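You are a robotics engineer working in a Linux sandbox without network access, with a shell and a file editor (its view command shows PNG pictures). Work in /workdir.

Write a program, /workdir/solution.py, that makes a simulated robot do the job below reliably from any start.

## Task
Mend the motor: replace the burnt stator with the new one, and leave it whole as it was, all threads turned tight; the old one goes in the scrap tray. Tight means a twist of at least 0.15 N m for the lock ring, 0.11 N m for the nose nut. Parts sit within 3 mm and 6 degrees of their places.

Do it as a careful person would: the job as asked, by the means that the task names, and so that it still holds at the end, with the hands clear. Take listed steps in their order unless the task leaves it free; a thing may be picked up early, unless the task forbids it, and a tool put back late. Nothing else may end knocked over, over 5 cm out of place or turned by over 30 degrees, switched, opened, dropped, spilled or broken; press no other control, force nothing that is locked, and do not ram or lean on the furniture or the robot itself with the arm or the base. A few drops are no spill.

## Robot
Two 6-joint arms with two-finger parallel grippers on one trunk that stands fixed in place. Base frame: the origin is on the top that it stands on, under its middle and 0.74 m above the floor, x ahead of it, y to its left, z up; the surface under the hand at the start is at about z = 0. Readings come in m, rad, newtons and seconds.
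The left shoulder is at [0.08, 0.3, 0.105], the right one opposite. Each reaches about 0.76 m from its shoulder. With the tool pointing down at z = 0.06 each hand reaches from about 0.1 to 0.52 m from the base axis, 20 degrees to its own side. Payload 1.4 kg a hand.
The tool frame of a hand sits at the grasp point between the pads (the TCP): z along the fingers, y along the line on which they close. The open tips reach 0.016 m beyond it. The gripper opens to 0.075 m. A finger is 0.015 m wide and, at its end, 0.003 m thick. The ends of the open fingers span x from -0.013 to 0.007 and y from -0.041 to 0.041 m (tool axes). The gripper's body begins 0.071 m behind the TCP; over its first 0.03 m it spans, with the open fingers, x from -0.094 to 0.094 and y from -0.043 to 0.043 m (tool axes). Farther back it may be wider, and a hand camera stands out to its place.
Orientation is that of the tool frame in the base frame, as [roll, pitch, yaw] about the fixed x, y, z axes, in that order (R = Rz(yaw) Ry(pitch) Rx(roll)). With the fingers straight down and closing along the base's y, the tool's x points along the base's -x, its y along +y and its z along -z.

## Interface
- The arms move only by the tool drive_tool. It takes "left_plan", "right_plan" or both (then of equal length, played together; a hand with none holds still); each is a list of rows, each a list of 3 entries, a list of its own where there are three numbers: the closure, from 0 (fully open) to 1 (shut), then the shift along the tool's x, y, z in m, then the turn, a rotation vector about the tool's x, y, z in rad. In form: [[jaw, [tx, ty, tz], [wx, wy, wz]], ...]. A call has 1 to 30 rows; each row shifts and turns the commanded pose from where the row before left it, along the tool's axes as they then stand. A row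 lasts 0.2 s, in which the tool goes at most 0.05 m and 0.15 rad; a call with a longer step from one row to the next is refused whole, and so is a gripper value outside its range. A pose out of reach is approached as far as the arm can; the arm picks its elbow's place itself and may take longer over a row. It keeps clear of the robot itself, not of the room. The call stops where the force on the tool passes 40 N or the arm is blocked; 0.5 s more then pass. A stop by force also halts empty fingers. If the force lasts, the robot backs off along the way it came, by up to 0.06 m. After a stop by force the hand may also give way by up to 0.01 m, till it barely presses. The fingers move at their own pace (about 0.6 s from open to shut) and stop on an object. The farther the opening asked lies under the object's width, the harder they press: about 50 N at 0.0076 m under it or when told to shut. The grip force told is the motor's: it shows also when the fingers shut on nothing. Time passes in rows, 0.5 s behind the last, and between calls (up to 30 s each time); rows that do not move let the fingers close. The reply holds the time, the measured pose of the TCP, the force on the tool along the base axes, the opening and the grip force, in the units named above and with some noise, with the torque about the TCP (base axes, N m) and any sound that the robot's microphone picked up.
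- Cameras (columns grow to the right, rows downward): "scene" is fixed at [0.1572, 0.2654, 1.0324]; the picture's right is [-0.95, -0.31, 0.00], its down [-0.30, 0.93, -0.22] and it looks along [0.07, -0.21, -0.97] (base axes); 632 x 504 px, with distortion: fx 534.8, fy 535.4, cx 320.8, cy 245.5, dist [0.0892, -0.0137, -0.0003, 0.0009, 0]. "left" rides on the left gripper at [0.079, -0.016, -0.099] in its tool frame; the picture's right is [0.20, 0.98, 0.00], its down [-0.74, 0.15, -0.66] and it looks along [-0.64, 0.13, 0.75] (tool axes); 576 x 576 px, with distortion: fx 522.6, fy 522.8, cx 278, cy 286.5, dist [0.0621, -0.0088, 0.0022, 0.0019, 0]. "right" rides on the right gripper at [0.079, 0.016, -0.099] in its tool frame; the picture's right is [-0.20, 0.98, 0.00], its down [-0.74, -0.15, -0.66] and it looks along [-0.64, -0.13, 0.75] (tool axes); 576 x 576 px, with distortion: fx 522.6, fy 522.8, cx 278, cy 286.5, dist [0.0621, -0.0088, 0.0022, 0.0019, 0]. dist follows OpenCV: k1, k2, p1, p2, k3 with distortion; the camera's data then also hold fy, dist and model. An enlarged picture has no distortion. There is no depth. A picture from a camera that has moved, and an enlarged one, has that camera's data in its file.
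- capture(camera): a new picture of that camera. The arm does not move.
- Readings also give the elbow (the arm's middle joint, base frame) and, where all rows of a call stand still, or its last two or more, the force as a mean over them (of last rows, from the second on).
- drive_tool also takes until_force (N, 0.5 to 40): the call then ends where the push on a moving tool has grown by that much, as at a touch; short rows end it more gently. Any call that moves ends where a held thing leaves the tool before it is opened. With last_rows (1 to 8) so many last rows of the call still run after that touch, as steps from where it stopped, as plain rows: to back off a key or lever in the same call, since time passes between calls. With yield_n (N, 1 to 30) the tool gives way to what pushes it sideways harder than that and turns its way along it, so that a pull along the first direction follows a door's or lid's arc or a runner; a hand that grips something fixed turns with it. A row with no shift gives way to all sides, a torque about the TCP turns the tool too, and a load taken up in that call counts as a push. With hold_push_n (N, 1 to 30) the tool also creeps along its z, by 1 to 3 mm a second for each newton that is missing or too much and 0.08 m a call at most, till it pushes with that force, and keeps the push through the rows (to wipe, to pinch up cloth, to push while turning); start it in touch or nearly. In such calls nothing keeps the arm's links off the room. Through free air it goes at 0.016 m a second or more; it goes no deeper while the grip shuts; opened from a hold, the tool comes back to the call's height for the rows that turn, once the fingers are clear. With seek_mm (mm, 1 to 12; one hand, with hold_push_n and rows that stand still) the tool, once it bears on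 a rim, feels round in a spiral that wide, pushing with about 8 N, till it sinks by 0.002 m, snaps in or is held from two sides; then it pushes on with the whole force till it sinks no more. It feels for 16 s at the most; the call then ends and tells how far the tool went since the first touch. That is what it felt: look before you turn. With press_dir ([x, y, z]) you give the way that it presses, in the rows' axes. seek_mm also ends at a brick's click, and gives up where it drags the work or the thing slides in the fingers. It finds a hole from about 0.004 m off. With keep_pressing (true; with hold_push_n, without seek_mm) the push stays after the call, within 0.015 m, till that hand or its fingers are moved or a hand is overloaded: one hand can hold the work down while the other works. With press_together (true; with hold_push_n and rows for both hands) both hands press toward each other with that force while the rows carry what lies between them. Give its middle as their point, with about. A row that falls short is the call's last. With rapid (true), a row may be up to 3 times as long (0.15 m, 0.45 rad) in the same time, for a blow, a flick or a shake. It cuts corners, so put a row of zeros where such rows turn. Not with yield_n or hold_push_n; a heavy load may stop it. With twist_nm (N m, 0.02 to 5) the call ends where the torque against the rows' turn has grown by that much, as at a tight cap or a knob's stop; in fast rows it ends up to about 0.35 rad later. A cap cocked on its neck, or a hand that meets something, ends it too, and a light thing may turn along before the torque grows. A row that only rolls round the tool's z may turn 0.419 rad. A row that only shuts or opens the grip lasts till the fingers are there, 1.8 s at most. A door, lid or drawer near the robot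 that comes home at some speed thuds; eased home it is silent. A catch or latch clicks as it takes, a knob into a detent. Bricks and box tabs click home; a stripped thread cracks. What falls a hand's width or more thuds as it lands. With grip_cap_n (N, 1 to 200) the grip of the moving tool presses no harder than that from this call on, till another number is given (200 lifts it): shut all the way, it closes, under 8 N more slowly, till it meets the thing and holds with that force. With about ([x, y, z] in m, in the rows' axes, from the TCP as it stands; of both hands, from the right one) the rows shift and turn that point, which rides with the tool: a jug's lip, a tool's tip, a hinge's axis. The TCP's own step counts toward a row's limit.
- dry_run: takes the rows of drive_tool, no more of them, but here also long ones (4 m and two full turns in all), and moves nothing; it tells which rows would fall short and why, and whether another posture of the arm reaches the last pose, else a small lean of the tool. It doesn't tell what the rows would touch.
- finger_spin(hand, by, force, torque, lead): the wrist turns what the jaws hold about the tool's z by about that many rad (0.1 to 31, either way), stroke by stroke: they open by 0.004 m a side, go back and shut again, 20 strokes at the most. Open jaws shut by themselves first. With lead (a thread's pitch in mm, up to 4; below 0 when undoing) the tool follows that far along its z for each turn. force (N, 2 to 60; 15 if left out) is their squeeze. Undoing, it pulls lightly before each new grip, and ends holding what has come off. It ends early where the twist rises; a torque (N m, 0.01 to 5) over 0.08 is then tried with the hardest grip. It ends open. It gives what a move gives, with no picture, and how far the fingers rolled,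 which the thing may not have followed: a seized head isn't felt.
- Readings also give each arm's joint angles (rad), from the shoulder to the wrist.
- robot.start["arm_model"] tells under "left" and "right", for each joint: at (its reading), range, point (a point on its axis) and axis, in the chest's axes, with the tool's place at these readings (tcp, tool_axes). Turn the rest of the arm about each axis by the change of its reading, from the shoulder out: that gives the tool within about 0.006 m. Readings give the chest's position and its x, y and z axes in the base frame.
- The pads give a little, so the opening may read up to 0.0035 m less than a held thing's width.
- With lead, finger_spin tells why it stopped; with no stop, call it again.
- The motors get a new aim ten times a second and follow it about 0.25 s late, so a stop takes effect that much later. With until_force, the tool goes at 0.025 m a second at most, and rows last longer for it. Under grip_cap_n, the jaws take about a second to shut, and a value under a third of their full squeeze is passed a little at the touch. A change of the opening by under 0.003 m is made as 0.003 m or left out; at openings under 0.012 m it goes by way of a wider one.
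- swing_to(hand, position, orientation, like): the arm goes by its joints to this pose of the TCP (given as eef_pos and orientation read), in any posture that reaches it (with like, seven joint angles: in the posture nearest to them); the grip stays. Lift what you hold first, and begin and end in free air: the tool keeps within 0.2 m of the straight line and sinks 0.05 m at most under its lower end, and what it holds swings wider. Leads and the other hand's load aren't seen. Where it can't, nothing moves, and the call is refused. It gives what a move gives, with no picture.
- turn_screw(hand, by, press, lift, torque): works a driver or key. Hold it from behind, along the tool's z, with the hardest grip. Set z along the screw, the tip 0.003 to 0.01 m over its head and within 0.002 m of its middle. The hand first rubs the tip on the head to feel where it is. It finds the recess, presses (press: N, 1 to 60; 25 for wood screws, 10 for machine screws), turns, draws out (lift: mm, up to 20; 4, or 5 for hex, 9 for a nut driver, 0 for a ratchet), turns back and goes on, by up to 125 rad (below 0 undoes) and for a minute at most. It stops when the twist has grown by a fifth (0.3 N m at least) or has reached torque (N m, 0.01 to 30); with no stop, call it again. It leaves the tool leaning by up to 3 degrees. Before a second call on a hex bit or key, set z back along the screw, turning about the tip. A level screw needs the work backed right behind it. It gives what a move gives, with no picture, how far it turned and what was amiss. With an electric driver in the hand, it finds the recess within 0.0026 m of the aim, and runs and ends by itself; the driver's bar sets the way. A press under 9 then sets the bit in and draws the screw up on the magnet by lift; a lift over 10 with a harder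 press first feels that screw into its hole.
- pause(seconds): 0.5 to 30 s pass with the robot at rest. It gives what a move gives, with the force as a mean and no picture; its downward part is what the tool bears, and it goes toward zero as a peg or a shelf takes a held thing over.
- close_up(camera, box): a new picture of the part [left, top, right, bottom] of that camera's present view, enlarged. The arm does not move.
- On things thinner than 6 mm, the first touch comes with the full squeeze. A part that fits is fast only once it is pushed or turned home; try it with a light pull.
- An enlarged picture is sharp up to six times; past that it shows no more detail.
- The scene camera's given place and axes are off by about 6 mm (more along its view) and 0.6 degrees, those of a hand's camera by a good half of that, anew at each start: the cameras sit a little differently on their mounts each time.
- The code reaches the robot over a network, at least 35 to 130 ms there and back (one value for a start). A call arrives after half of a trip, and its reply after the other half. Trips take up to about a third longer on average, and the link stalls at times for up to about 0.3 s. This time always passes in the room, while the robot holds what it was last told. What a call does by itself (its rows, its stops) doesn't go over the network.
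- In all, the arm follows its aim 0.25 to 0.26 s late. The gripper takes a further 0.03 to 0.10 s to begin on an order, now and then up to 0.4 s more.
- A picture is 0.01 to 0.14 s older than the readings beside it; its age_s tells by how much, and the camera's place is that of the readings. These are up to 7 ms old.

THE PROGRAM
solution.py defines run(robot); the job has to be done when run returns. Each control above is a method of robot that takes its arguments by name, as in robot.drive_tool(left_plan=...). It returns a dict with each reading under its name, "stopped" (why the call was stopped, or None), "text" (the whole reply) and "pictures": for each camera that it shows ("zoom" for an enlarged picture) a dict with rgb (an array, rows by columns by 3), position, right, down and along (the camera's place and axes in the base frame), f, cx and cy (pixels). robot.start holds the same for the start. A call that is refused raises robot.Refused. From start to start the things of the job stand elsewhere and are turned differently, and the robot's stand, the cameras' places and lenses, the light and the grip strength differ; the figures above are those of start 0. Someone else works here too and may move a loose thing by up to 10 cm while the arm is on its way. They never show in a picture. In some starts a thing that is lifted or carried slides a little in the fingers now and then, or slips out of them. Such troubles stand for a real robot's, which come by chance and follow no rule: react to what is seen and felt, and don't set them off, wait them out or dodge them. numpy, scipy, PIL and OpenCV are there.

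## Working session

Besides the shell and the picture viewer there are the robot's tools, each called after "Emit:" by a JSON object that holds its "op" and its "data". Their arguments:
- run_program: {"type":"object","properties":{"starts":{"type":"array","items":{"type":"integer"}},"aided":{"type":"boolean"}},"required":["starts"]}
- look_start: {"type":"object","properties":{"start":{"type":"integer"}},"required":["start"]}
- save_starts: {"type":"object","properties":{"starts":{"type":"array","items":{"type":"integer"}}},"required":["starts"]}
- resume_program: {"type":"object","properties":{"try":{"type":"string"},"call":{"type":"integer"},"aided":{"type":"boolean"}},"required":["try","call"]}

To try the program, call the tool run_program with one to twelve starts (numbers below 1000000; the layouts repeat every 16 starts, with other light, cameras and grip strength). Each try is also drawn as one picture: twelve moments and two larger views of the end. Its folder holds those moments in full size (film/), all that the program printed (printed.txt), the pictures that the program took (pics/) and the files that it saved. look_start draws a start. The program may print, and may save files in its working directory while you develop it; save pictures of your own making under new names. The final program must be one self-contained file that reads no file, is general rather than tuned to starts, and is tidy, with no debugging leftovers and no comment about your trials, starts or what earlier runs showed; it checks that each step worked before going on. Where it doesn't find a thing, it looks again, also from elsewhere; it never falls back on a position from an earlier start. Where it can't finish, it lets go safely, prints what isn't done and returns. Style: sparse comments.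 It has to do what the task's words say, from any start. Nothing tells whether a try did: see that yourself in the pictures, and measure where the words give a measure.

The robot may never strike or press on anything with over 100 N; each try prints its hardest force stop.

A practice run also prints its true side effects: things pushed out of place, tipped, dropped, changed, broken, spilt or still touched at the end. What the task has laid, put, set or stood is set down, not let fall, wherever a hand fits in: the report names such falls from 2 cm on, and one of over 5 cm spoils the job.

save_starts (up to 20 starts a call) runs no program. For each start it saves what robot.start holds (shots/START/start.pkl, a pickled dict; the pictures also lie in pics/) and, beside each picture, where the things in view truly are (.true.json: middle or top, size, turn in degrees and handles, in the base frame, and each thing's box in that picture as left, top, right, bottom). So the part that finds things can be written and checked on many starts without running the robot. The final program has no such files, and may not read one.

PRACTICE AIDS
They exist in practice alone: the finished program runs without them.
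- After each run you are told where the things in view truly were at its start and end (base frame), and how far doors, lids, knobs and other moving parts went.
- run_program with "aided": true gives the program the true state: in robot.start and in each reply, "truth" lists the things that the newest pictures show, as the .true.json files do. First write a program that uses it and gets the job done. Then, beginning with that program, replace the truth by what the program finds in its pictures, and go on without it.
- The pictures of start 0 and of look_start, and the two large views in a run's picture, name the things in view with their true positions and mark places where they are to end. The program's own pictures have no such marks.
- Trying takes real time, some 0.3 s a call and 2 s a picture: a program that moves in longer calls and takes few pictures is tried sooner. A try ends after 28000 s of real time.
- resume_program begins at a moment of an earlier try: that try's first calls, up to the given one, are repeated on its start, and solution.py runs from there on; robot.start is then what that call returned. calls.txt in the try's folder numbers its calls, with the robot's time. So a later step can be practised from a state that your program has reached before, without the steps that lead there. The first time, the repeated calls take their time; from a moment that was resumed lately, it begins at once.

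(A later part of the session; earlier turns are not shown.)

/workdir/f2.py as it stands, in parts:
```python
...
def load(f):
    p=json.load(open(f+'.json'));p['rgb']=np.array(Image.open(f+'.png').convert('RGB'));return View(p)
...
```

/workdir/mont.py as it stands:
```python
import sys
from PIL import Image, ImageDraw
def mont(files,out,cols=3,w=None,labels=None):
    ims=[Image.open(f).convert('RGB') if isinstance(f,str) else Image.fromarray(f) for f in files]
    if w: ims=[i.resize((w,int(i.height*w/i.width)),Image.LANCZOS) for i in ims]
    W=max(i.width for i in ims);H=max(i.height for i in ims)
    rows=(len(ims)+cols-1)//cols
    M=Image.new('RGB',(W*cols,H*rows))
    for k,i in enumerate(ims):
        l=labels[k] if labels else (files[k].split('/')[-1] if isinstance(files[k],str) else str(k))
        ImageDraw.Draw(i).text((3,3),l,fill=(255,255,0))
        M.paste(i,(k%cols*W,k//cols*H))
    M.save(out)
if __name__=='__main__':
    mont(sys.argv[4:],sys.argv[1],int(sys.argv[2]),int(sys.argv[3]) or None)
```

```bash
mkdir -p /workdir/src; cd /workdir; cat > src/10_base.py <<'E'
"""Mend the motor: strip the shaft, swap the stator, rebuild the stack and tighten both threads."""
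import cv2
import numpy as np
from scipy import ndimage
from scipy.optimize import least_squares
from scipy.spatial.transform import Rotation

MM = 1e-3
DEG = np.pi / 180
UP = np.array([0.0, 0.0, 1.0])


class Trouble(Exception):
    """A step did not work and cannot be mended."""


# ---------------------------------------------------------------- geometry

def norm(v, axis=None):
    return np.linalg.norm(v, axis=axis)


def turn(w):
    return cv2.Rodrigues(np.array(w, float))[0]


def rotvec(R):
    return Rotation.from_matrix(R).as_rotvec()


def wrap(angle, period=2 * np.pi):
    return (angle + period / 2) % period - period / 2


def frame(p=(0, 0, 0), R=np.eye(3)):
    T = np.eye(4)
    T[:3, :3], T[:3, 3] = R, p
    return T


def inverse(T):
    return frame(-T[:3, :3].T @ T[:3, 3], T[:3, :3].T)


def apply(T, points):
    return np.asarray(points) @ T[:3, :3].T + T[:3, 3]


def nudged(T, d):
    """T shifted by d[:3] and turned about its own origin by d[3:], both along the outer axes."""
    return frame(T[:3, 3] + d[:3], turn(d[3:]) @ T[:3, :3])


def shifted(T, d):
    return frame(T[:3, 3] + d, T[:3, :3])


def gap(A, B):
    """The nudge that takes B to A."""
    return np.r_[A[:3, 3] - B[:3, 3], rotvec(A[:3, :3] @ B[:3, :3].T)]


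def flat(xy, yaw=0.0, z=0.0):
    return frame([xy[0], xy[1], z], turn(UP * yaw))


def hand_down(xy, z, yaw, lean=0.0):
    """Tool pose with the fingers down; the camera looks out along yaw, and lean tips the fingers that way."""
    return frame([xy[0], xy[1], z], turn(UP * yaw) @ turn([0, -lean, 0]) @ np.diag([-1.0, 1.0, -1.0]))


def hand_yaw(T):
    return np.arctan2(T[1, 1], T[0, 1]) - np.pi / 2


def heading(yaw):
    return np.array([np.cos(yaw), np.sin(yaw)])


def bearing(v):
    return np.arctan2(v[1], v[0])


def jacobian(f, x, step=1e-5):
    y = f(x)
    return np.array([(f(x + step * e) - y) / step for e in np.eye(len(x))]).T


class Chain:
    """Kinematics of the left arm."""
    JOINTS = [0, 1, 3, 4, 5, 6]

    def __init__(self, start):
        model = start['arm_model']['left']
        chest = np.array(start['chest position'])
        self.at, self.range, points, axes = (np.array(model[k])[self.JOINTS] for k in ('at', 'range', 'point', 'axis'))
        self.points = points + chest
        self.axes = axes / norm(axes, 1)[:, None]
        self.tool = frame(model['tcp'] + chest, turn(rotvec(np.array(model['tool_axes']).T)))
        self.base = self.points[0, :2]

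    def forward(self, q):
        """Tool pose, and a point on and the direction of each joint's axis."""
        R, t, points, axes = np.eye(3), np.zeros(3), [], []
        for point, axis, angle in zip(self.points, self.axes, q - self.at):
            points.append(R @ point + t)
            axes.append(R @ axis)
            R = R @ turn(axis * angle)
            t = points[-1] - R @ point
        return frame(t, R) @ self.tool, np.array(points), np.array(axes)

    def solve(self, T):
        q = self.at.copy()
        az = bearing(T[:2, 3] - self.base)
        q[0] = az * self.axes[0, 2]
        q[5] = wrap(hand_yaw(T) - az) * self.axes[5, 2]
        for _ in range(30):
            now, points, axes = self.forward(q)
            error = gap(T, now)
            if abs(error).max() < 1e-4:
                return q
            J = np.vstack([np.cross(axes, now[:3, 3] - points).T, axes.T])
            step = np.linalg.solve(J.T @ J + 1e-5 * np.eye(6), J.T @ error)
            q += step * min(1, 0.4 / abs(step).max())
        return None

    def margin(self, T):
        """How far the tightest joint is from its end at this pose; below zero it is out of reach."""
        q = self.solve(T)
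        return -1.0 if q is None else min((q - self.range[:, 0]).min(), (self.range[:, 1] - q).min())


# ---------------------------------------------------------------- pictures

class View:
    """A picture with its camera."""

    def __init__(self, picture):
        self.rgb = picture['rgb'].astype(np.float32)
        self.size = np.array(self.rgb.shape[1::-1])
        self.f = np.array([picture['f'], picture.get('fy', picture['f'])])
        self.c = np.array([picture['cx'], picture['cy']])
        self.k = np.array(picture.get('dist', np.zeros(5)), float)
        axes = np.array([picture['right'], picture['down'], picture['along']], float).T
        self.given = frame(picture['position'], turn(rotvec(axes)))
        self.pose = self.given

    def project(self, points, pose=None):
        pose = self.pose if pose is None else pose
        local = (points - pose[:3, 3]) @ pose[:3, :3]
        depth = np.maximum(local[..., 2], 1e-3)
        x, y = local[..., 0] / depth, local[..., 1] / depth
        r, k = np.minimum(x * x + y * y, 2.0), self.k
        g = 1 + r * (k[0] + r * (k[1] + r * k[4]))
        return np.stack([x * g + 2 * k[2] * x * y + k[3] * (r + 2 * x * x),
                         y * g + 2 * k[3] * x * y + k[2] * (r + 2 * y * y)], -1) * self.f + self.c

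    def rays(self, pixels):
        K = np.array([[self.f[0], 0, self.c[0]], [0, self.f[1], self.c[1]], [0, 0, 1]])
        pixels = np.array(pixels, float)
        xy = cv2.undistortPoints(pixels.reshape(-1, 1, 2), K, self.k).reshape(pixels.shape)
        return np.concatenate([xy, np.ones_like(xy[..., :1])], -1) @ self.pose[:3, :3].T

    def on_level(self, pixels, z):
        rays, eye = self.rays(pixels), self.pose[:3, 3]
        return eye + rays * ((z - eye[2]) / np.minimum(rays[..., 2:], -1e-3))

    def inside(self, pixels, border=0):
        return ((pixels >= border) & (pixels <= self.size - 1 - border)).all(-1)

    def sample(self, pixels, image=None):
        """Interpolated values at the pixels, NaN outside the picture."""
        image = self.rgb if image is None else image
        at = [pixels[..., 1], pixels[..., 0]]
        if image.ndim == 2:
            return ndimage.map_coordinates(image.astype(np.float32), at, order=1, cval=np.nan)
        return np.stack([ndimage.map_coordinates(image[..., i], at, order=1, cval=np.nan) for i in range(3)], -1)


def tints(rgb):
    """Red against green, green against blue, and brightness."""
    r, g, b = (rgb[..., i] + 4 for i in range(3))
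    return (r - g) / (r + g), (g - b) / (g + b), (r + g + b) / 3


def is_mat(rgb):
    rg, gb, _ = tints(rgb)
    return (rg < -0.07) & (gb > 0.025)


def is_navy(rgb):
    rg, gb, _ = tints(rgb)
    return (gb < -0.06) & (rg < -0.03)


def normals_in_picture(view, points, tangents, outward, pose=None):
    at = view.project(points, pose)
    along = view.project(points + tangents * 1e-4, pose) - at
    across = along[:, ::-1] * [1, -1] / np.maximum(norm(along, 1), 1e-9)[:, None]
    side = ((view.project(points + outward * 1e-4, pose) - at) * across).sum(1)
    return at, across * np.where(side < 0, -1, 1)[:, None]

E
cat > src/20_plate.py <<'E'

# ---------------------------------------------------------------- the motor's plate

PLATE = np.array([75, 50, 7]) * MM
BEVEL = 1.5 * MM
SCREWS = np.array([[x, y, 8.1] for x in (-64, 64) for y in (-39, 39)]) * MM


def plate_outline(eye):
    """Points of the plate's silhouette as seen from eye, with their tangents and outward directions."""
    rows = []
    for axis, count in ((0, 33), (1, 49)):
        tangent = np.eye(3)[1 - axis]
        for out in np.eye(3)[axis] * [[1], [-1]]:
            half = PLATE[axis] - BEVEL
            edge = out * half + UP * (BEVEL if eye @ out > half else PLATE[2] - BEVEL)
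            normal = np.cross(tangent, edge - eye)
            normal *= np.sign(normal @ out) / norm(normal)
            for s in np.linspace(-1, 1, count) * (PLATE[1 - axis] - 6 * MM):
                rows.append((edge + normal * BEVEL + tangent * s, tangent, normal))
    return np.array(rows).transpose(1, 0, 2)


def plate_edges(view, camera, reach):
    """Navy-to-mat crossings within reach pixels of the expected outline: model points, pixels, normals."""
    points, tangents, outward = plate_outline(camera[:3, 3])
    at, across = normals_in_picture(view, points, tangents, outward, camera)
    steps = np.arange(-reach - 5, reach + 5.01, 0.5)
    rgb = view.sample(at[:, None] + across[:, None] * steps[:, None])
    navy, mat, level = is_navy(rgb), is_mat(rgb), rgb[..., 1] - rgb[..., 2]
    hits = []
    for i in range(len(points)):
        rising = np.flatnonzero((level[i, 9:-11] < 0) & (level[i, 10:-10] >= 0)) + 9
        rising = [j for j in rising if navy[i, j - 9:j - 4].mean() > 0.7 and mat[i, j + 6:j + 11].mean() > 0.7]
        if rising:
            j = min(rising, key=lambda j: abs(steps[j]))
            low, high = level[i, j - 8:j - 4].mean(), level[i, j + 5:j + 9].mean()
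            s = steps[j + 5] - 0.25 - 0.5 * np.sum((level[i, j - 4:j + 5] - low) / (high - low))
            if np.isfinite(s):
                hits.append(np.r_[points[i], at[i] + across[i] * s, across[i]])
    return np.array(hits).reshape(-1, 7)


def plate_screws(view, camera, reach):
    """Bright screw heads on navy near their expected places: model points and pixels."""
    hits = []
    for screw, at in zip(SCREWS, view.project(SCREWS, camera)):
        radius = 4 * MM * view.f[0] / norm(screw - camera[:3, 3])
        half = int(radius + reach + 4)
        if not view.inside(at, half + 1):
            continue
        x, y = at.astype(int) - half
        patch = view.rgb[y:y + 2 * half, x:x + 2 * half]
        red = patch[..., 0] - np.percentile(patch[..., 0], 30)
        labels, count = ndimage.label(ndimage.binary_fill_holes(red > 0.4 * red.max()))
        for blob in (labels == i + 1 for i in range(count)):
            around = ndimage.binary_dilation(blob, iterations=4) & ~ndimage.binary_dilation(blob, iterations=2)
            whole = blob[1:-1, 1:-1].sum() == blob.sum()
            if whole and 0.4 < blob.sum() / (np.pi * radius ** 2) < 1.3 and is_navy(patch[around]).mean() > 0.95:
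                weight = np.clip(red / (0.6 * red[blob].mean()), 0, 1) * ndimage.binary_dilation(blob)
                weight[ndimage.binary_erosion(blob)] = 1
                hits.append(np.r_[screw, np.array(ndimage.center_of_mass(weight))[::-1] + [x, y]])
                break
    return np.array(hits).reshape(-1, 5)


def match_plate(view, motor, spread, swing, step):
    """The best plate pose within spread and swing of the given one, by colour, and its score."""
    grid = np.mgrid[-0.085:0.086:0.005, -0.06:0.061:0.005].reshape(2, -1).T
    beyond = (abs(grid) - PLATE[:2]).max(1)
    inner, outer = (beyond < -MM) & (beyond > -11 * MM), beyond > MM
    points = np.c_[grid, np.full(len(grid), 4 * MM)]
    vote = is_navy(view.rgb).astype(np.float32) - is_mat(view.rgb)
    offsets = np.arange(-spread, spread + 1e-6, step)
    shifts = np.array([(x, y, 0) for x in offsets for y in offsets])
    best = (-1.0, motor)
    for angle in np.arange(-swing, swing + 1e-6, step / 0.08):
        turned = nudged(motor, np.r_[0, 0, 0, UP * angle])
        votes = np.nan_to_num(view.sample(view.project(apply(turned, points) + shifts[:, None]), vote))
        scores = (votes[:, inner].mean(1) - votes[:, outer].mean(1)) / 2
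        if scores.max() > best[0]:
            best = (scores.max(), shifted(turned, shifts[scores.argmax()]))
    return best[1], best[0]


def fit_plate(view, camera, covariance, start, reaches):
    """Refine the camera's pose over the plate. Gives the nudge and its covariance, or None."""
    whiten = np.linalg.inv(np.linalg.cholesky(covariance))
    d = start
    for reach in reaches:
        edges, screws = (find(view, nudged(camera, d), reach) for find in (plate_edges, plate_screws))
        if len(edges) < 12:
            return None

        def misses(d):
            pose = nudged(camera, d)
            return np.r_[((view.project(edges[:, :3], pose) - edges[:, 3:5]) * edges[:, 5:]).sum(1),
                         2 * (view.project(screws[:, :3], pose) - screws[:, 3:]).ravel()]

        for scale in (reach / 2, reach / 4, reach / 8, reach / 8):
            miss, J = misses(d), jacobian(misses, d)
            weight = 1 / (1 + (miss / scale) ** 2) / 0.6 ** 2
            information = (J.T * weight) @ J + whiten.T @ whiten
            d = d - np.linalg.solve(information, (J.T * weight) @ miss + whiten.T @ whiten @ d)
    if np.mean(abs(misses(d)) < 0.7) < 0.75:
        return None
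    return d, np.linalg.inv(information)


# ---------------------------------------------------------------- the fingers in the hand's camera

def tip_marks(width):
    return np.array([[5 * MM, -width / 2 - 1.8 * MM, 15.5 * MM], [5 * MM, width / 2 + 1.55 * MM, 15.5 * MM]])


def find_tip(view, near):
    """Middle of the last 150 square pixels of a finger against bare mat, or None."""
    x, y = near.astype(int) - [35, 40]
    patch = view.rgb[y:y + 80, x:x + 70]
    green = patch[..., 1] - patch[..., 0]
    mat, finger = np.median(green[:8]), np.percentile(green[-10:], 10)
    if mat - finger < 10:
        return None
    cover = np.clip((mat - green) / (mat - finger), 0, 1)
    labels, count = ndimage.label(cover > 0.5)
    shape = labels == np.bincount(labels[-1], minlength=count + 1)[1:].argmax() + 1
    rest = ~ndimage.binary_dilation(shape, iterations=3)
    if shape[0].any() or not 600 < shape.sum() < 2600 or is_mat(patch[rest]).mean() < 0.98:
        return None
    cover *= ndimage.binary_dilation(shape, iterations=2)
    cover[ndimage.binary_erosion(shape, iterations=2)] = 1
    rows = cover.sum(1)
    share = np.clip((150 - np.cumsum(rows) + rows) / np.maximum(rows, 1e-6), 0, 1)
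    return np.array(ndimage.center_of_mass(cover * share[:, None]))[::-1] + [x, y]

E
cat > src/30_hand.py <<'E'

# ---------------------------------------------------------------- the left hand

OPEN = 75 * MM
TIP = 16 * MM


def tool_pose(reply):
    return frame(reply['left_eef_pos'], Rotation.from_euler('xyz', reply['left_orientation']).as_matrix())


class Hand:
    """Drives the left hand in true coordinates.

    A Kalman filter learns from the pictures how the true pose differs from the readings: joint offsets, sag,
    the camera's seat, and a local rest that fades as the hand travels. It holds the motor's place too.
    """
    OFFSET, SAG, SEAT, MOTOR, LOCAL = slice(0, 6), slice(6, 9), slice(9, 15), slice(15, 18), slice(18, 24)
    SPREAD = np.r_[[0.03] * 5, 0.06, [0.04] * 3, [3 * MM] * 3, [0.006] * 3, 0.01, 0.01, 0.03, [MM] * 3, [0.003] * 3]
    PLAY = 0.002

    def __init__(self, robot):
        self.robot = robot
        self.chain = Chain(robot.start)
        self.state = np.zeros(len(self.SPREAD))
        self.cov = np.diag(self.SPREAD ** 2)
        self.read = self.aim = tool_pose(robot.start)
        self.swivel = robot.start['left_joint angles'][0]
        self.mount = inverse(self.read) @ View(robot.start['pictures']['left']).given
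        self.jaw = 0.0
        self.take(robot.start)

    def take(self, reply):
        self.reply, before, self.read = reply, self.read, tool_pose(reply)
        self.q = np.array(reply['left_joint angles'])[Chain.JOINTS]
        self.swivel = np.clip(self.swivel, self.q[0] - self.PLAY, self.q[0] + self.PLAY)
        self.width = reply['left_grip_width']
        self.force = np.array(reply['left_contact_force'])
        moved = gap(self.read, before)
        keep = np.ones(len(self.state))
        keep[self.LOCAL] = np.exp(-(norm(moved[:3]) + 0.1 * norm(moved[3:])) / 0.15)
        self.state *= keep
        self.cov = self.cov * np.outer(keep, keep) + np.diag((1 - keep ** 2) * self.SPREAD ** 2)
        return reply

    def corrected(self, read, q, state, play=0.0):
        ideal, points, _ = self.chain.forward(q)
        dq = state[self.OFFSET].copy()
        dq[0] += play
        dq[1:4] += state[self.SAG] * (norm(points[4, :2] - points[1:4, :2], 1) - [0.3, 0.25, 0.04])
        return nudged(self.chain.forward(q + dq)[0] @ inverse(ideal) @ read, state[self.LOCAL])

    @property
    def pose(self):
        return self.corrected(self.read, self.q, self.state, self.swivel - self.q[0])

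    @property
    def motor(self):
        x, y, yaw = self.state[self.MOTOR]
        return flat((x, y), yaw)

    def seat(self, state=None):
        """The camera's pose in the tool frame."""
        return nudged(self.mount, (self.state if state is None else state)[self.SEAT])

    def as_read(self, T):
        """The reading at which the tool truly stands at T."""
        read = T
        for _ in range(2):
            q = self.chain.solve(read)
            if q is None:
                break
            read = read @ inverse(self.corrected(read, q, self.state)) @ T
        return read

    def margin(self, T):
        return self.chain.margin(self.as_read(T))

    # -- seeing

    def camera(self, view, state):
        read = view.given @ inverse(self.mount)
        return self.corrected(read, self.q, state, self.swivel - self.q[0]) @ self.seat(state)

    def look(self, box=None):
        if box is None:
            view = View(self.robot.capture(camera='left')['pictures']['left'])
        else:
            view = View(self.robot.close_up(camera='left', box=box)['pictures']['zoom'])
        view.pose = self.camera(view, self.state)
        return view

    def learn_seat(self, view):
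        marks = tip_marks(self.width)
        tips = [find_tip(view, at) for at in view.project(marks, self.mount)]
        if any(tip is None for tip in tips):
            return False

        def misses(state):
            return (view.project(marks, self.seat(state)) - tips).ravel()

        state = self.state
        for _ in range(3):
            H = jacobian(misses, state)
            gain = self.cov @ H.T @ np.linalg.inv(H @ self.cov @ H.T + 0.4 ** 2 * np.eye(4))
            state = self.state - gain @ (misses(state) + H @ (self.state - state))
        if abs(misses(state)).max() > 1.5 or norm(state[self.SEAT][:3]) > 14 * MM:
            return False
        self.state, self.cov = state, self.cov - gain @ H @ self.cov
        return True

    def learn_plate(self, view, rough=False):
        """Update the filter from the plate in this picture."""
        def over_plate(state):
            x, y, yaw = state[self.MOTOR]
            return inverse(flat((x, y), yaw)) @ self.camera(view, state)

        camera = over_plate(self.state)
        H = jacobian(lambda state: gap(over_plate(state), camera), self.state)
        prior = H @ self.cov @ H.T + np.diag([0.15 * MM] * 3 + [0.0005] * 3) ** 2
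        view.pose = self.camera(view, self.state)
        if rough:
            motor, _ = match_plate(view, self.motor, 0.06, 0.2, 5 * MM)
            fit = fit_plate(view, camera, prior, gap(inverse(motor) @ view.pose, camera), (24, 12, 6, 4))
        else:
            fit = fit_plate(view, camera, prior, np.zeros(6), (12, 6, 4))
        if fit is None:
            return False
        gain = self.cov @ H.T @ np.linalg.inv(prior)
        seen, state = nudged(camera, fit[0]), self.state + gain @ fit[0]
        self.state = state + gain @ (gap(seen, over_plate(state)) - (fit[0] - H @ gain @ fit[0]))
        self.cov = self.cov - gain @ (prior - fit[1]) @ gain.T
        view.pose = self.camera(view, self.state)
        return True

    # -- moving

    def drive(self, aims, step=0.03, swing=0.12, rest=0, **options):
        """Take the commanded pose through the aims, given as readings. Tells why it stopped, if it did."""
        rows, poses = [], [self.aim]
        for aim in aims:
            start = poses[-1]
            d = gap(aim, start)
            count = int(np.ceil(max(norm(d[:3]) / step, norm(d[3:]) / swing, 1e-3)))
            poses += [nudged(start, d * (i + 1) / count) for i in range(count)]
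        poses += poses[-1:] * rest
        for a, b in zip(poses, poses[1:]):
            local = inverse(a) @ b
            rows.append([self.jaw, local[:3, 3].round(7).tolist(), rotvec(local[:3, :3]).round(7).tolist()])
        for first in range(0, len(rows), 30):
            reply = self.take(self.robot.drive_tool(left_plan=rows[first:first + 30], **options))
            self.aim = poses[min(first + 30, len(rows))]
            short = any('out of reach' in key for key in reply)
            if reply['stopped'] or short:
                self.aim = self.read
                return reply['stopped'] or 'out of reach'
        return None

    def move(self, *targets, **options):
        """Go through free air along true poses."""
        stop = self.drive([self.as_read(T) for T in targets], **options)
        lag = gap(self.aim, self.read)
        self.aim = nudged(self.read, np.clip(lag, -self.LAG, self.LAG))
        return stop

    LAG = np.array([2 * MM] * 3 + [0.012] * 3)

    def settle(self, target, within=0.5 * MM, tries=6):
        """Creep up on a true pose against the joints' friction."""
        for _ in range(tries):
            error = gap(target, self.pose)
            if norm(error[:2]) < within and abs(error[2]) < 1.5 * within and norm(error[3:5]) < 0.5 * DEG:
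                return True
            if self.drive([nudged(self.aim, error * [0.9, 0.9, 0.9, 0.7, 0.7, 0.7])]):
                break
        return False

    def set_gap(self, width, **options):
        self.jaw = float(np.clip(1 - width / OPEN, 0, 1))
        self.drive([self.aim], **options)

E
cat > src/dev_tail.py <<'E'


import pickle as _pk, time as _tm
np.set_printoptions(linewidth=220, suppress=True, precision=2)
_LOG = []
_TXT = []


def say(*a):
    _TXT.append(' '.join(str(x) for x in a))


class _Proxy:
    def __init__(s, robot):
        s._r = robot; s.start = robot.start; s.Refused = robot.Refused; s.n = 0; s.truth = {}
        s._keep('start', {}, robot.start)

    def _keep(s, name, kw, r):
        for t in r.get('truth', []):
            if 'centre' in t: s.truth[t['name']] = dict(t, n=s.n)
        _LOG.append((name, kw, {k: (v if k != 'pictures' else {c: {a: b for a, b in p.items() if a != 'rgb'} for c, p in v.items()}) for k, v in r.items()}))

    def __getattr__(s, name):
        f = getattr(s._r, name)

        def g(**kw):
            r = f(**kw); s.n += 1; s._keep(name, kw, r)
            if name == 'finger_spin' or r.get('stopped') or 'sound' in r['text'] or 'reach' in r['text']:
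                say('   #%d' % s.n, name, {k: v for k, v in kw.items() if 'plan' not in k}, '|', r.get('stopped'), '|', [l for l in r['text'].split('\n') if not l.startswith(('left_', 'right_', 'chest', 'clock', 'left joints'))])
            return r
        return g


_run = run


def run(robot):
    p = _Proxy(robot); t = _tm.time()
    try:
        _run(p)
    except Exception:
        import traceback; say(traceback.format_exc()); print(traceback.format_exc()[-600:])
    finally:
        say('real', round(_tm.time() - t), 'calls', p.n)
        _pk.dump(_LOG, open('log.pkl', 'wb')); open('say.txt', 'w').write('\n'.join(_TXT) + '\n')
E
cat > src/exp1.py <<'E'

def run(robot):
    h = Hand(robot)
    T = robot.truth
    m = np.array(T['nose nut']['centre'][:2]); myaw = T['nose nut']['yaw'] * DEG
    h.state[h.MOTOR] = [*m, myaw]
    say('seat', h.learn_seat(View(robot.start['pictures']['left'])), h.state[h.SEAT] * 1e3)
    az = bearing(m - h.chain.base)
    h.move(shifted(h.pose, [-0.03, 0, 0.025]))
    yaw0 = az + wrap(myaw - az, np.pi)
    for i, (yaw, back) in enumerate([(az - 0.9, 0.06), (az, 0.07), (yaw0, 0.07), (yaw0, 0.03)]):
        h.move(hand_down(h.motor[:2, 3] - heading(yaw) * back, 0.14, yaw))
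        before = h.pose
        ok = h.learn_plate(h.look(), i == 0)
        say('plate', ok, gap(h.pose, before) * ([1e3] * 3 + [57.3] * 3), h.state[h.MOTOR] * [1e3, 1e3, 57.3])
    say(np.degrees(h.state[:9]))

    def rep(tag):
        P = inverse(h.motor) @ h.pose
        say('#%d' % robot.n, tag, 'p', P[:3, 3] * 1e3, 'tilt', -P[:2, 2] * 57.3, 'yaw %.0f' % (wrap(hand_yaw(P)) / DEG), 'w %.1f' % (h.width * 1e3), h.force, h.reply['left_torque'], h.reply['left_grasp_force'])

    def see(tag, name=None):
        v = h.look(); before = h.pose; ok = h.learn_plate(v)
        t = robot.truth.get(name)
        say('#%d' % robot.n, 'see', tag, ok, gap(h.pose, before) * ([1e3] * 3 + [57.3] * 3), t and (t['centre'], t['size'], t['yaw'], t['tilt'], t['foot_top_z'], t['n']))

    def over(z, yaw=yaw0):
        return hand_down(h.motor[:2, 3], z, yaw)

    def park(name, spot, drop, yaw):
        h.move(shifted(h.pose, UP * (0.135 - h.pose[2, 3])), hand_down(spot, 0.135, yaw), hand_down(spot, drop + 0.012, yaw))
        h.settle(hand_down(spot, drop + 0.012, yaw))
        h.look(); t = robot.truth.get(name); say('held', t['centre'], t['tilt'], t['foot_top_z'], h.pose[:3, 3] * 1e3)
        h.look([170, 100, 370, 300])
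        stop = h.drive([shifted(h.aim, UP * -0.02)], step=0.002, until_force=6)
        say('down', stop, h.pose[:3, 3] * 1e3, h.force, 'expected', drop * 1e3)
        h.set_gap(h.width + 0.014)
        h.move(hand_down(spot, 0.05, yaw))
        h.look(); t = robot.truth.get(name); say('parked', name, spot, t['centre'], t['size'], t['yaw'], t['tilt'], t['foot_top_z'])
        h.move(hand_down(spot, 0.135, yaw))

    def spot(r, a):
        return h.chain.base + r * heading(a)

    def grab(name, z, dia, yaw):
        h.set_gap(min(OPEN, dia + 0.02))
        h.move(hand_down(h.motor[:2, 3] - heading(yaw) * 0.05, 0.135, yaw)); see('standoff')
        h.look([150, 50, 400, 300])
        h.move(over(0.13, yaw), over(z, yaw)); see('around', name)
        h.settle(over(z, yaw)); rep('settled')

    grab('nose nut', 0.096, 0.023, az)
    h.set_gap(0); rep('shut'); see('shut', 'nose nut')
    for i in range(3):
        r = h.take(robot.finger_spin(hand='left', by=-6.3, force=40, lead=-1.5)); h.aim = h.read
        rep('spun'); see('spun', 'nose nut')
        if r['left_grasp_force'] > 3: break
E
cat > build.sh <<'E'
#!/bin/bash
# usage: build.sh files...  (dev build)
cd /workdir; cat "$@" > solution.py; python3 -c "import ast;ast.parse(open('solution.py').read())"
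E
chmod +x build.sh; ./build.sh src/10_base.py src/20_plate.py src/30_hand.py src/exp1.py src/dev_tail.py
```

```text
(no output)
```

Emit:
{"op": "run_program", "data": {"starts": [0], "aided": true}}

```text
start 0: the program ran to its end; ended at 239 s after 29 calls; force stops 0; side effects: none; picture: runs/009_start0/film.png
truly, at the start (base frame, m): new stator middle [0.19, 0.178, 0.007], turned 155.0 degrees; rotor bell middle [0.325, 0.099, 0.041], turned -135.0 degrees; long propeller middle [0.325, 0.099, 0.065], turned -135.0 degrees; propeller washer middle [0.325, 0.099, 0.074], turned -135.0 degrees; nose nut middle [0.325, 0.099, 0.091], turned -135.0 degrees; burnt stator middle [0.325, 0.099, 0.029], turned -135.0 degrees; scrap tray top [0.168, -0.098, 0.004], turned -47.0 degrees; scrap tray middle [0.168, -0.098, 0.013], turned -47.0 degrees; leaflet middle [0.558, -0.138, 0.133], turned -121.0 degrees
truly, at the end (base frame, m): new stator middle [0.19, 0.178, 0.007], turned 155.0 degrees; brass spacer middle [0.325, 0.099, 0.05], turned -132.0 degrees; rotor bell middle [0.325, 0.099, 0.041], turned -133.0 degrees; long propeller middle [0.325, 0.099, 0.065], turned -111.0 degrees; propeller washer middle [0.325, 0.099, 0.074], turned -118.0 degrees; lock ring middle [0.325, 0.099, 0.04], turned -135.0 degrees; nose nut middle [0.325, 0.099, 0.091], turned -36.0 degrees; burnt stator middle [0.325, 0.099, 0.029], turned -135.0 degrees; scrap tray top [0.168, -0.098, 0.004], turned -47.0 degrees; scrap tray middle [0.168, -0.098, 0.013], turned -47.0 degrees; leaflet middle [0.558, -0.138, 0.133], turned -121.0 degrees
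```

```bash
cd /workdir; d=$(ls -d runs/*|tail -1); cat $d/say.txt; python3 mont.py tmp/m.png 4 400 $(ls $d/pics/*.png | tail -n +8)
```

```text
seat True [-5.06  1.53  3.61 -2.84 -1.26  4.28]
plate True [ 3.11 -0.08  1.99 -0.28 -0.71 -0.54] [ 322.77   98.04 -134.81]
plate True [-5.85  3.47 -1.85  2.47  1.96  0.22] [ 308.02  109.83 -134.35]
plate True [-1.47  1.31  0.69 -0.15  0.62 -0.23] [ 305.47  109.28 -134.51]
plate True [-0.36  0.27 -0.14  0.03  0.03  0.  ] [ 305.16  109.75 -134.5 ]
[ 0.17  0.92 -0.52  2.27  0.35 -0.33 -0.07 -0.02  0.01]
#12 see standoff True [-0.06  0.02 -0.21  0.08  0.05  0.04] None
#15 see around True [-2.76  2.07  0.98 -0.3   0.36 -0.2 ] ([0.325, 0.099, 0.091], [0.023, 0.023, 0.025], -135.0, 0, [0.078, 0.103], 15)
#21 settled p [ 0.23 -0.99 94.99] tilt [0.06 0.32] yaw 98 w 42.9 [-0.2 -0.1 -0.1] [-0.01, 0.0, -0.02] 0.1
#22 shut p [ 1.08 -0.99 95.  ] tilt [0.01 0.31] yaw 98 w 21.5 [ 0.1  0.3 -0.3] [-0.14, 0.02, 0.04] 50.5
#23 see shut True [ 1.31  0.36 -0.15  0.02 -0.05  0.06] ([0.325, 0.099, 0.091], [0.023, 0.023, 0.025], -135.0, 0, [0.078, 0.103], 23)
   #24 finger_spin {'hand': 'left', 'by': -6.3, 'force': 40, 'lead': -1.5} | None | ['fingers rolled: -1.885', 'strokes: 5']
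#24 spun p [-4.05 11.04 90.61] tilt [ 1.27 -2.17] yaw -139 w 74.6 [-0.2 -0.3  0.1] [-0.01, 0.02, 0.01] 0.1
#25 see spun True [ 0.25 -0.23 -0.31  0.   -0.01  0.08] ([0.325, 0.099, 0.091], [0.023, 0.023, 0.025], -39.0, 0, [0.078, 0.104], 25)
   #26 finger_spin {'hand': 'left', 'by': -6.3, 'force': 40, 'lead': -1.5} | None | ['fingers rolled: -0.052', 'strokes: 3']
#26 spun p [-8.4  13.93 77.23] tilt [-0.08 -1.2 ] yaw -138 w 74.6 [0.4 0.1 0.7] [-0.02, 0.01, -0.03] 0.1
#27 see spun True [ 0.03 -0.07 -0.02 -0.04 -0.07  0.  ] ([0.325, 0.099, 0.091], [0.023, 0.023, 0.025], -36.0, 0, [0.078, 0.104], 27)
   #28 finger_spin {'hand': 'left', 'by': -6.3, 'force': 40, 'lead': -1.5} | None | ['fingers rolled: -0.052', 'strokes: 3']
#28 spun p [-8.21 10.63 72.31] tilt [-0.62 -1.09] yaw -138 w 74.9 [-0.3 -0.5  0.6] [0.04, 0.05, -0.03] 0.1
#29 see spun True [-0.11  0.05  0.39 -0.05 -0.01 -0.01] ([0.325, 0.099, 0.091], [0.023, 0.023, 0.025], -36.0, 0, [0.078, 0.104], 29)
real 174 calls 29
```

```bash
cd /workdir; cat > lib.py <<'E'
import sys,glob,json,pickle,os
from PIL import Image
def load_src(*files):
    g={'__name__':'sol'}
    src=''.join(open('/workdir/src/'+f).read() for f in files)
    exec(compile(src,'sol','exec'),g);return g
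def pic(f):
    f=f[:-4] if f.endswith('.png') else f
    import numpy as np
    p=json.load(open(f+'.json'));p['rgb']=np.array(Image.open(f+'.png').convert('RGB'));return p
E
cat > c3.py <<'E'
from lib import *
globals().update({k:v for k,v in load_src('10_base.py','20_plate.py','30_hand.py').items() if k[0]!='_'})
np.set_printoptions(linewidth=220,suppress=True,formatter={'float':'{:6.2f}'.format})
class R: pass
out={}
for run,st in(('005_start0',0),('005_start4',4),('008_start8',8),('008_start24',24)):
    am,m,log=pickle.load(open('runs/%s/log.pkl'%run,'rb'))
    r=R();r.start=pickle.load(open('shots/%d/start.pkl'%st,'rb'));h=Hand(r);print(h.learn_seat(View(r.start['pictures']['left'])),h.state[h.SEAT]*1e3)
    M=flat(m,-135*DEG);seat=h.seat();D=[]
    for l in (log if len(log)<20 else log[:1]):
        v=View(l[1]);v.pose=v.given
        mo,sc=match_plate(v,M,0.03,0.15,3*MM);cam=inverse(M)@v.pose
        best=None
        f=fit_plate(v,cam,np.diag([0.01]*3+[0.05]*3)**2,gap(inverse(mo)@v.pose,cam),(24,12,6,4,4))
        if f is None:print('none');continue
        true=M@nudged(cam,f[0])@inverse(seat);read=v.given@inverse(h.mount)
        e=gap(true,read);Rr=read[:3,:3];q=np.array(l[0]['left_joint angles'])[Chain.JOINTS];A=turn(UP*-q[0])
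        print('%.2f'%sc,'arm',e[:3]@A*1e3,e[3:]@A/DEG,'tool',e[:3]@Rr*1e3,e[3:]@Rr/DEG,'sd',np.sqrt(np.diag(f[1]))[3:5]/DEG,'q',q[[0,1,5]])
        D.append((true,read,q,f[1]))
    out[run]=D
pickle.dump(out,open('tmp/poses.pkl','wb'))
E
python3 c3.py
```

```text
True [ -5.06   1.53   3.61  -2.84  -1.26   4.28]
0.60 arm [ -2.83   5.76  -0.92] [  0.99   2.21  -0.79] tool [  2.86   5.75   0.89] [ -0.98   2.22   0.78] sd [  0.38   0.28] q [  0.65   0.13  -0.01]
0.47 arm [ -1.60   3.95  -0.71] [  1.74   2.31  -0.64] tool [  1.59   3.96   0.71] [ -1.74   2.30   0.65] sd [  0.28   0.50] q [  0.65   0.27   0.00]
0.37 arm [ -2.15   6.60  -0.46] [  0.93   2.27  -0.90] tool [  2.16   6.60   0.45] [ -0.93   2.28   0.89] sd [  0.87   0.86] q [  0.65   0.41   0.00]
0.54 arm [ -3.48   6.54  -1.71] [  1.14   2.55  -0.78] tool [ -1.93   7.15   1.72] [ -2.58   1.09   0.78] sd [  0.28   0.30] q [  0.70   0.16   0.75]
0.51 arm [ -2.86   4.87  -1.17] [  0.98   2.58  -1.07] tool [ -0.86   5.59   1.15] [ -2.39   1.38   1.08] sd [  0.34   0.26] q [  0.63   0.26   0.68]
0.49 arm [ -2.22   4.76  -0.97] [  0.87   2.44  -1.04] tool [ -0.96   5.16   0.98] [ -2.12   1.48   1.04] sd [  0.26   0.27] q [  0.57   0.37   0.62]
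0.69 arm [ -3.33   6.81  -3.00] [  0.76   2.80  -0.81] tool [ -6.50   3.89   3.02] [ -2.86  -0.52   0.80] sd [  0.17   0.09] q [  0.73   0.22   1.49]
0.59 arm [ -3.14   4.98  -1.87] [  0.66   2.70  -1.08] tool [ -4.26   4.05   1.89] [ -2.78  -0.12   1.07] sd [  0.19   0.22] q [  0.62   0.24   1.37]
0.48 arm [ -3.08   3.84  -1.87] [  0.78   2.62  -1.10] tool [ -2.77   4.06   1.87] [ -2.74   0.01   1.10] sd [  0.22   0.28] q [  0.52   0.28   1.28]
0.53 arm [-20.30   9.21  -5.31] [ -0.78  -5.49  -0.91] tool [ 21.10  -7.21   5.31] [ -3.20  -4.53   0.92] sd [  0.29   0.27] q [  0.59   0.16  -0.76]
0.50 arm [ -3.00   6.81  -1.03] [  0.64   1.97  -0.89] tool [  6.61   3.42   1.02] [  0.74   1.94   0.88] sd [  0.44   0.66] q [  0.67   0.26  -0.68]
0.41 arm [ -3.37   6.21  -0.78] [  1.11   2.09  -0.76] tool [  6.35   3.11   0.76] [  0.31   2.35   0.75] sd [  0.32   0.42] q [  0.73   0.37  -0.62]
0.67 arm [ -1.53   2.73  -1.89] [  0.73   1.97  -1.03] tool [  2.86  -1.27   1.89] [  1.90   0.91   1.03] sd [  0.28   0.16] q [  0.57   0.22  -1.48]
0.56 arm [ -3.19   5.51  -1.54] [  0.83   2.01  -0.77] tool [  6.04  -2.01   1.52] [  1.80   1.21   0.76] sd [  0.27   0.20] q [  0.68   0.23  -1.37]
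0.50 arm [ -3.82   6.42  -1.87] [  0.90   2.14  -0.78] tool [  7.26  -1.77   1.85] [  1.78   1.49   0.77] sd [  0.28   0.28] q [  0.78   0.27  -1.27]
0.59 arm [ -2.94   4.83  -0.69] [  0.96   2.16  -1.12] tool [  2.91   4.85   0.70] [ -0.98   2.15   1.12] sd [  0.40   0.29] q [  0.65   0.13   0.00]
0.49 arm [ -2.81   3.52  -0.70] [  1.57   2.43  -1.00] tool [  2.80   3.54   0.68] [ -1.58   2.42   1.00] sd [  0.40   0.47] q [  0.65   0.27   0.00]
0.37 arm [ -2.77   6.14  -0.69] [  0.85   2.06  -1.08] tool [  2.77   6.14   0.66] [ -0.84   2.07   1.08] sd [  0.98   0.89] q [  0.65   0.41   0.00]
False [  0.00   0.00   0.00   0.00   0.00   0.00]
0.64 arm [ -3.29   0.18   0.80] [  0.49  -0.21  -4.51] tool [  3.29   0.20  -0.78] [ -0.52  -0.22   4.50] sd [  0.38   0.29] q [  0.46  -0.01   0.00]
0.52 arm [ -2.89  -2.66   0.78] [  1.32   0.19  -4.60] tool [  2.91  -2.64  -0.79] [ -1.32   0.16   4.60] sd [  0.44   0.56] q [  0.46   0.12   0.01]
0.41 arm [ -2.12  -1.42   1.42] [  1.21   0.39  -4.40] tool [  2.11  -1.44  -1.43] [ -1.20   0.40   4.40] sd [  0.89   0.72] q [  0.45   0.27  -0.01]
0.65 arm [ -3.00  -2.52   1.06] [  0.76   0.40  -4.53] tool [  3.91   0.23  -1.04] [ -0.85  -0.23   4.53] sd [  0.28   0.17] q [  0.52   0.01   0.76]
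0.62 arm [ -3.50  -3.56   1.37] [  0.67   0.41  -4.74] tool [  4.97  -0.55  -1.35] [ -0.80  -0.12   4.74] sd [  0.29   0.21] q [  0.44   0.12   0.68]
0.54 arm [ -3.65  -2.46   1.71] [  0.51   0.26  -4.72] tool [  4.40   0.08  -1.72] [ -0.56  -0.08   4.72] sd [  0.26   0.27] q [  0.37   0.22   0.61]
0.77 arm [ -1.30  -4.65   0.11] [  0.73   0.48  -4.50] tool [  4.74   0.91  -0.09] [ -0.54  -0.71   4.49] sd [  0.20   0.11] q [  0.54   0.08   1.49]
0.67 arm [ -2.96  -5.57   1.13] [  0.50   0.32  -4.74] tool [  6.04   1.79  -1.13] [ -0.41  -0.43   4.74] sd [  0.22   0.14] q [  0.42   0.09   1.37]
0.55 arm [ -2.98  -5.09   1.69] [  0.43   0.43  -4.74] tool [  5.76   1.27  -1.70] [ -0.53  -0.28   4.74] sd [  0.23   0.26] q [  0.31   0.13   1.26]
0.58 arm [ -6.58   4.75  -0.93] [ -0.89  -2.48  -4.63] tool [  8.04  -1.13   0.93] [ -1.08  -2.41   4.63] sd [  0.25   0.27] q [  0.40   0.01  -0.77]
0.55 arm [-25.64  22.37  -6.80] [ -7.85 -12.60  -6.37] tool [ 34.00   1.22   6.86] [ -1.85 -14.73   6.37] sd [  0.27   0.30] q [  0.48   0.12  -0.68]
0.36 arm [ -2.17   0.78   1.58] [  1.05  -0.49  -4.16] tool [  2.22  -0.60  -1.58] [ -1.14   0.20   4.16] sd [  0.97   0.72] q [  0.55   0.23  -0.61]
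0.60 arm [  1.64  -0.50   2.06] [  0.26   0.05  -4.79] tool [ -0.63   1.59  -2.06] [  0.02   0.26   4.79] sd [  0.39   0.22] q [  0.37   0.07  -1.49]
0.56 arm [  1.43   1.86   1.64] [  0.27   0.04  -4.45] tool [  1.54   1.76  -1.65] [ -0.01   0.30   4.45] sd [  0.50   0.31] q [  0.48   0.10  -1.37]
0.50 arm [  0.96   2.10   1.08] [  0.47  -0.08  -4.46] tool [  1.69   1.57  -1.08] [ -0.21   0.40   4.46] sd [  0.30   0.31] q [  0.60   0.13  -1.25]
0.64 arm [ -2.97  -1.05   0.89] [  0.51  -0.26  -4.81] tool [  2.97  -1.03  -0.87] [ -0.54  -0.27   4.81] sd [  0.36   0.26] q [  0.46  -0.01   0.00]
0.52 arm [ -3.17  -2.34   0.77] [  1.42   0.07  -4.50] tool [  3.17  -2.33  -0.78] [ -1.41   0.06   4.50] sd [  0.46   0.61] q [  0.46   0.12   0.00]
0.41 arm [ -2.41  -1.35   1.19] [  1.05   0.25  -4.52] tool [  2.41  -1.35  -1.21] [ -1.03   0.24   4.53] sd [  0.45   0.56] q [  0.46   0.26   0.00]
True [  0.50  -1.47   0.31   2.03   0.32  -1.53]
0.82 arm [  4.31  -9.87   1.57] [  1.14  -3.48   0.17] tool [  9.42  -5.22  -1.57] [  3.35  -1.46  -0.17] sd [  0.16   0.09] q [  0.72   0.21   1.48]
True [  2.55  -1.09  -4.42  -1.01  -0.13   1.49]
0.81 arm [  2.57  -8.89   1.58] [  1.35  -3.68   0.14] tool [  8.61  -3.39  -1.57] [  3.54  -1.69  -0.14] sd [  0.16   0.09] q [  0.73   0.22   1.48]
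```

```bash
cd /workdir; cat > c4.py <<'E'
from lib import *
globals().update({k:v for k,v in load_src('10_base.py','20_plate.py','30_hand.py').items() if k[0]!='_'})
np.set_printoptions(linewidth=220,suppress=True,formatter={'float':'{:6.2f}'.format})
out=pickle.load(open('tmp/poses.pkl','rb'))
ch=Chain(pickle.load(open('shots/0/start.pkl','rb')))
for run in('005_start0','005_start4'):
    D=[d for d in out[run] if norm(gap(d[0],d[1])[:3])<0.0082 and np.sqrt(np.diag(d[3]))[3:5].max()<0.45*DEG]
    for mode in('joints','joints+base','rot about tcp'):
        def f(x):
            o=[]
            for true,read,q,C in D:
                if mode=='rot about tcp':
                    A=turn(UP*-q[0]);P=nudged(read,np.r_[A@x[:3]*0.3,A@x[3:6]])
                else:P=ch.forward(q+x[:6])[0]@inverse(ch.forward(q)[0])@read
                if mode=='joints+base':P=shifted(P,x[9:12])
                P=P@frame(x[6:9])
                e=gap(true,P);o+=list(e/([0.7*MM]*3+[0.2*DEG]*3))
            return np.r_[o,x[:6]/0.1,x[6:9]/(0.001 if run[-1]=='0' else .004),x[9:]/0.03]
        r=least_squares(f,np.zeros(12),x_scale=1e-2);print(run,len(D),mode,'cost %.0f'%r.cost,r.x[:6]/DEG,r.x[6:]*1e3,r.fun[:-12].reshape(-1,6).std(0))
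np.set_printoptions(formatter={'float':'{:6.3f}'.format})
rows=[]
for d in sorted(glob.glob('shots/*')):
    s=pickle.load(open(d+'/start.pkl','rb'));t={x['name']:x for x in json.load(open(d+'/pics/000_scene.true.json'))['things']}
    v=View(s['pictures']['scene']);M=flat(t['long propeller']['centre'],t['long propeller']['yaw']*DEG)
    def col(P):return np.array(tints(np.nanmedian(v.sample(v.project(apply(M,np.array(P)))),0)))
    l=View(s['pictures']['left'])
    rows.append(np.r_[col([[x,y,0] for x in(-.1,-.05,0,.05) for y in(-.08,.08)]),col([[x,y,.007] for x in(-.05,.045,.04,-.04) for y in(-.025,.03)]),col([[x,0,.065] for x in(-.09,-.07,.07,.09)]),tints(np.median(l.rgb[:150].reshape(-1,3),0))])
rows=np.array(rows);print('mat / plate / blade / left mat');print(np.percentile(rows,[0,10,50,90,100],axis=0));print(np.percentile(rows[:,3:9]-np.tile(rows[:,:3],2),[0,10,50,90,100],axis=0))
E
python3 c4.py
```

```text
005_start0 12 joints cost 45 [ -0.43   1.48  -1.22   2.06   0.92  -1.34] [ -0.13  -0.51  -0.23   0.00   0.00   0.00] [  0.57   1.73   1.05   0.91   1.27   0.73]
005_start0 12 joints+base cost 25 [  0.40  -1.02   3.05   0.34   0.88  -0.51] [ -0.30  -0.42   0.00  11.66  -2.87   5.20] [  0.40   0.74   0.65   0.92   1.28   0.73]
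005_start0 12 rot about tcp cost 43 [ -0.57   0.99  -0.29   0.89   2.36  -0.93] [ -0.07   0.16  -0.01   0.00   0.00   0.00] [  0.57   1.72   0.90   0.92   1.28   0.74]
005_start4 11 joints cost 170 [  0.54  -0.14  -0.24   0.29   0.39  -4.11] [  3.53  -2.65   0.60   0.00   0.00   0.00] [  1.61   2.32   1.18   3.66   2.76   0.62]
005_start4 11 joints+base cost 167 [ -0.14  -1.01  -0.38   1.31   0.40  -4.79] [  3.54  -2.59  -0.35   2.36  -5.02  -5.69] [  1.38   2.39   1.04   3.66   2.76   0.62]
005_start4 11 rot about tcp cost 170 [ -0.05  -0.32   0.08   0.40  -0.06  -4.65] [  3.71   1.00  -0.55   0.00   0.00   0.00] [  1.62   2.36   1.14   3.64   2.76   0.62]
mat / plate / blade / left mat
[[-0.173  0.042 85.210 -0.128 -0.130 52.945 -0.161 -0.039 90.483 -0.192  0.056 99.667]
 [-0.156  0.062 94.677 -0.100 -0.123 60.625 -0.074 -0.030 103.818 -0.161  0.062 115.333]
 [-0.138  0.079 110.225 -0.082 -0.094 71.727 -0.023 -0.014 129.570 -0.138  0.078 133.167]
 [-0.118  0.098 124.641 -0.041 -0.042 93.698 -0.011  0.025 159.894 -0.123  0.094 150.833]
 [-0.080  0.107 129.918  0.005  0.015 123.582 -0.000  0.075 175.773 -0.104  0.106 163.667]]
[[-0.002 -0.220 -53.014 -0.044 -0.109 -5.375]
 [ 0.044 -0.195 -48.168  0.057 -0.104  5.319]
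 [ 0.057 -0.179 -39.079  0.118 -0.098 18.483]
 [ 0.101 -0.114 -13.624  0.127 -0.053 44.860]
 [ 0.121 -0.091 26.280  0.135  0.034 53.509]]
```

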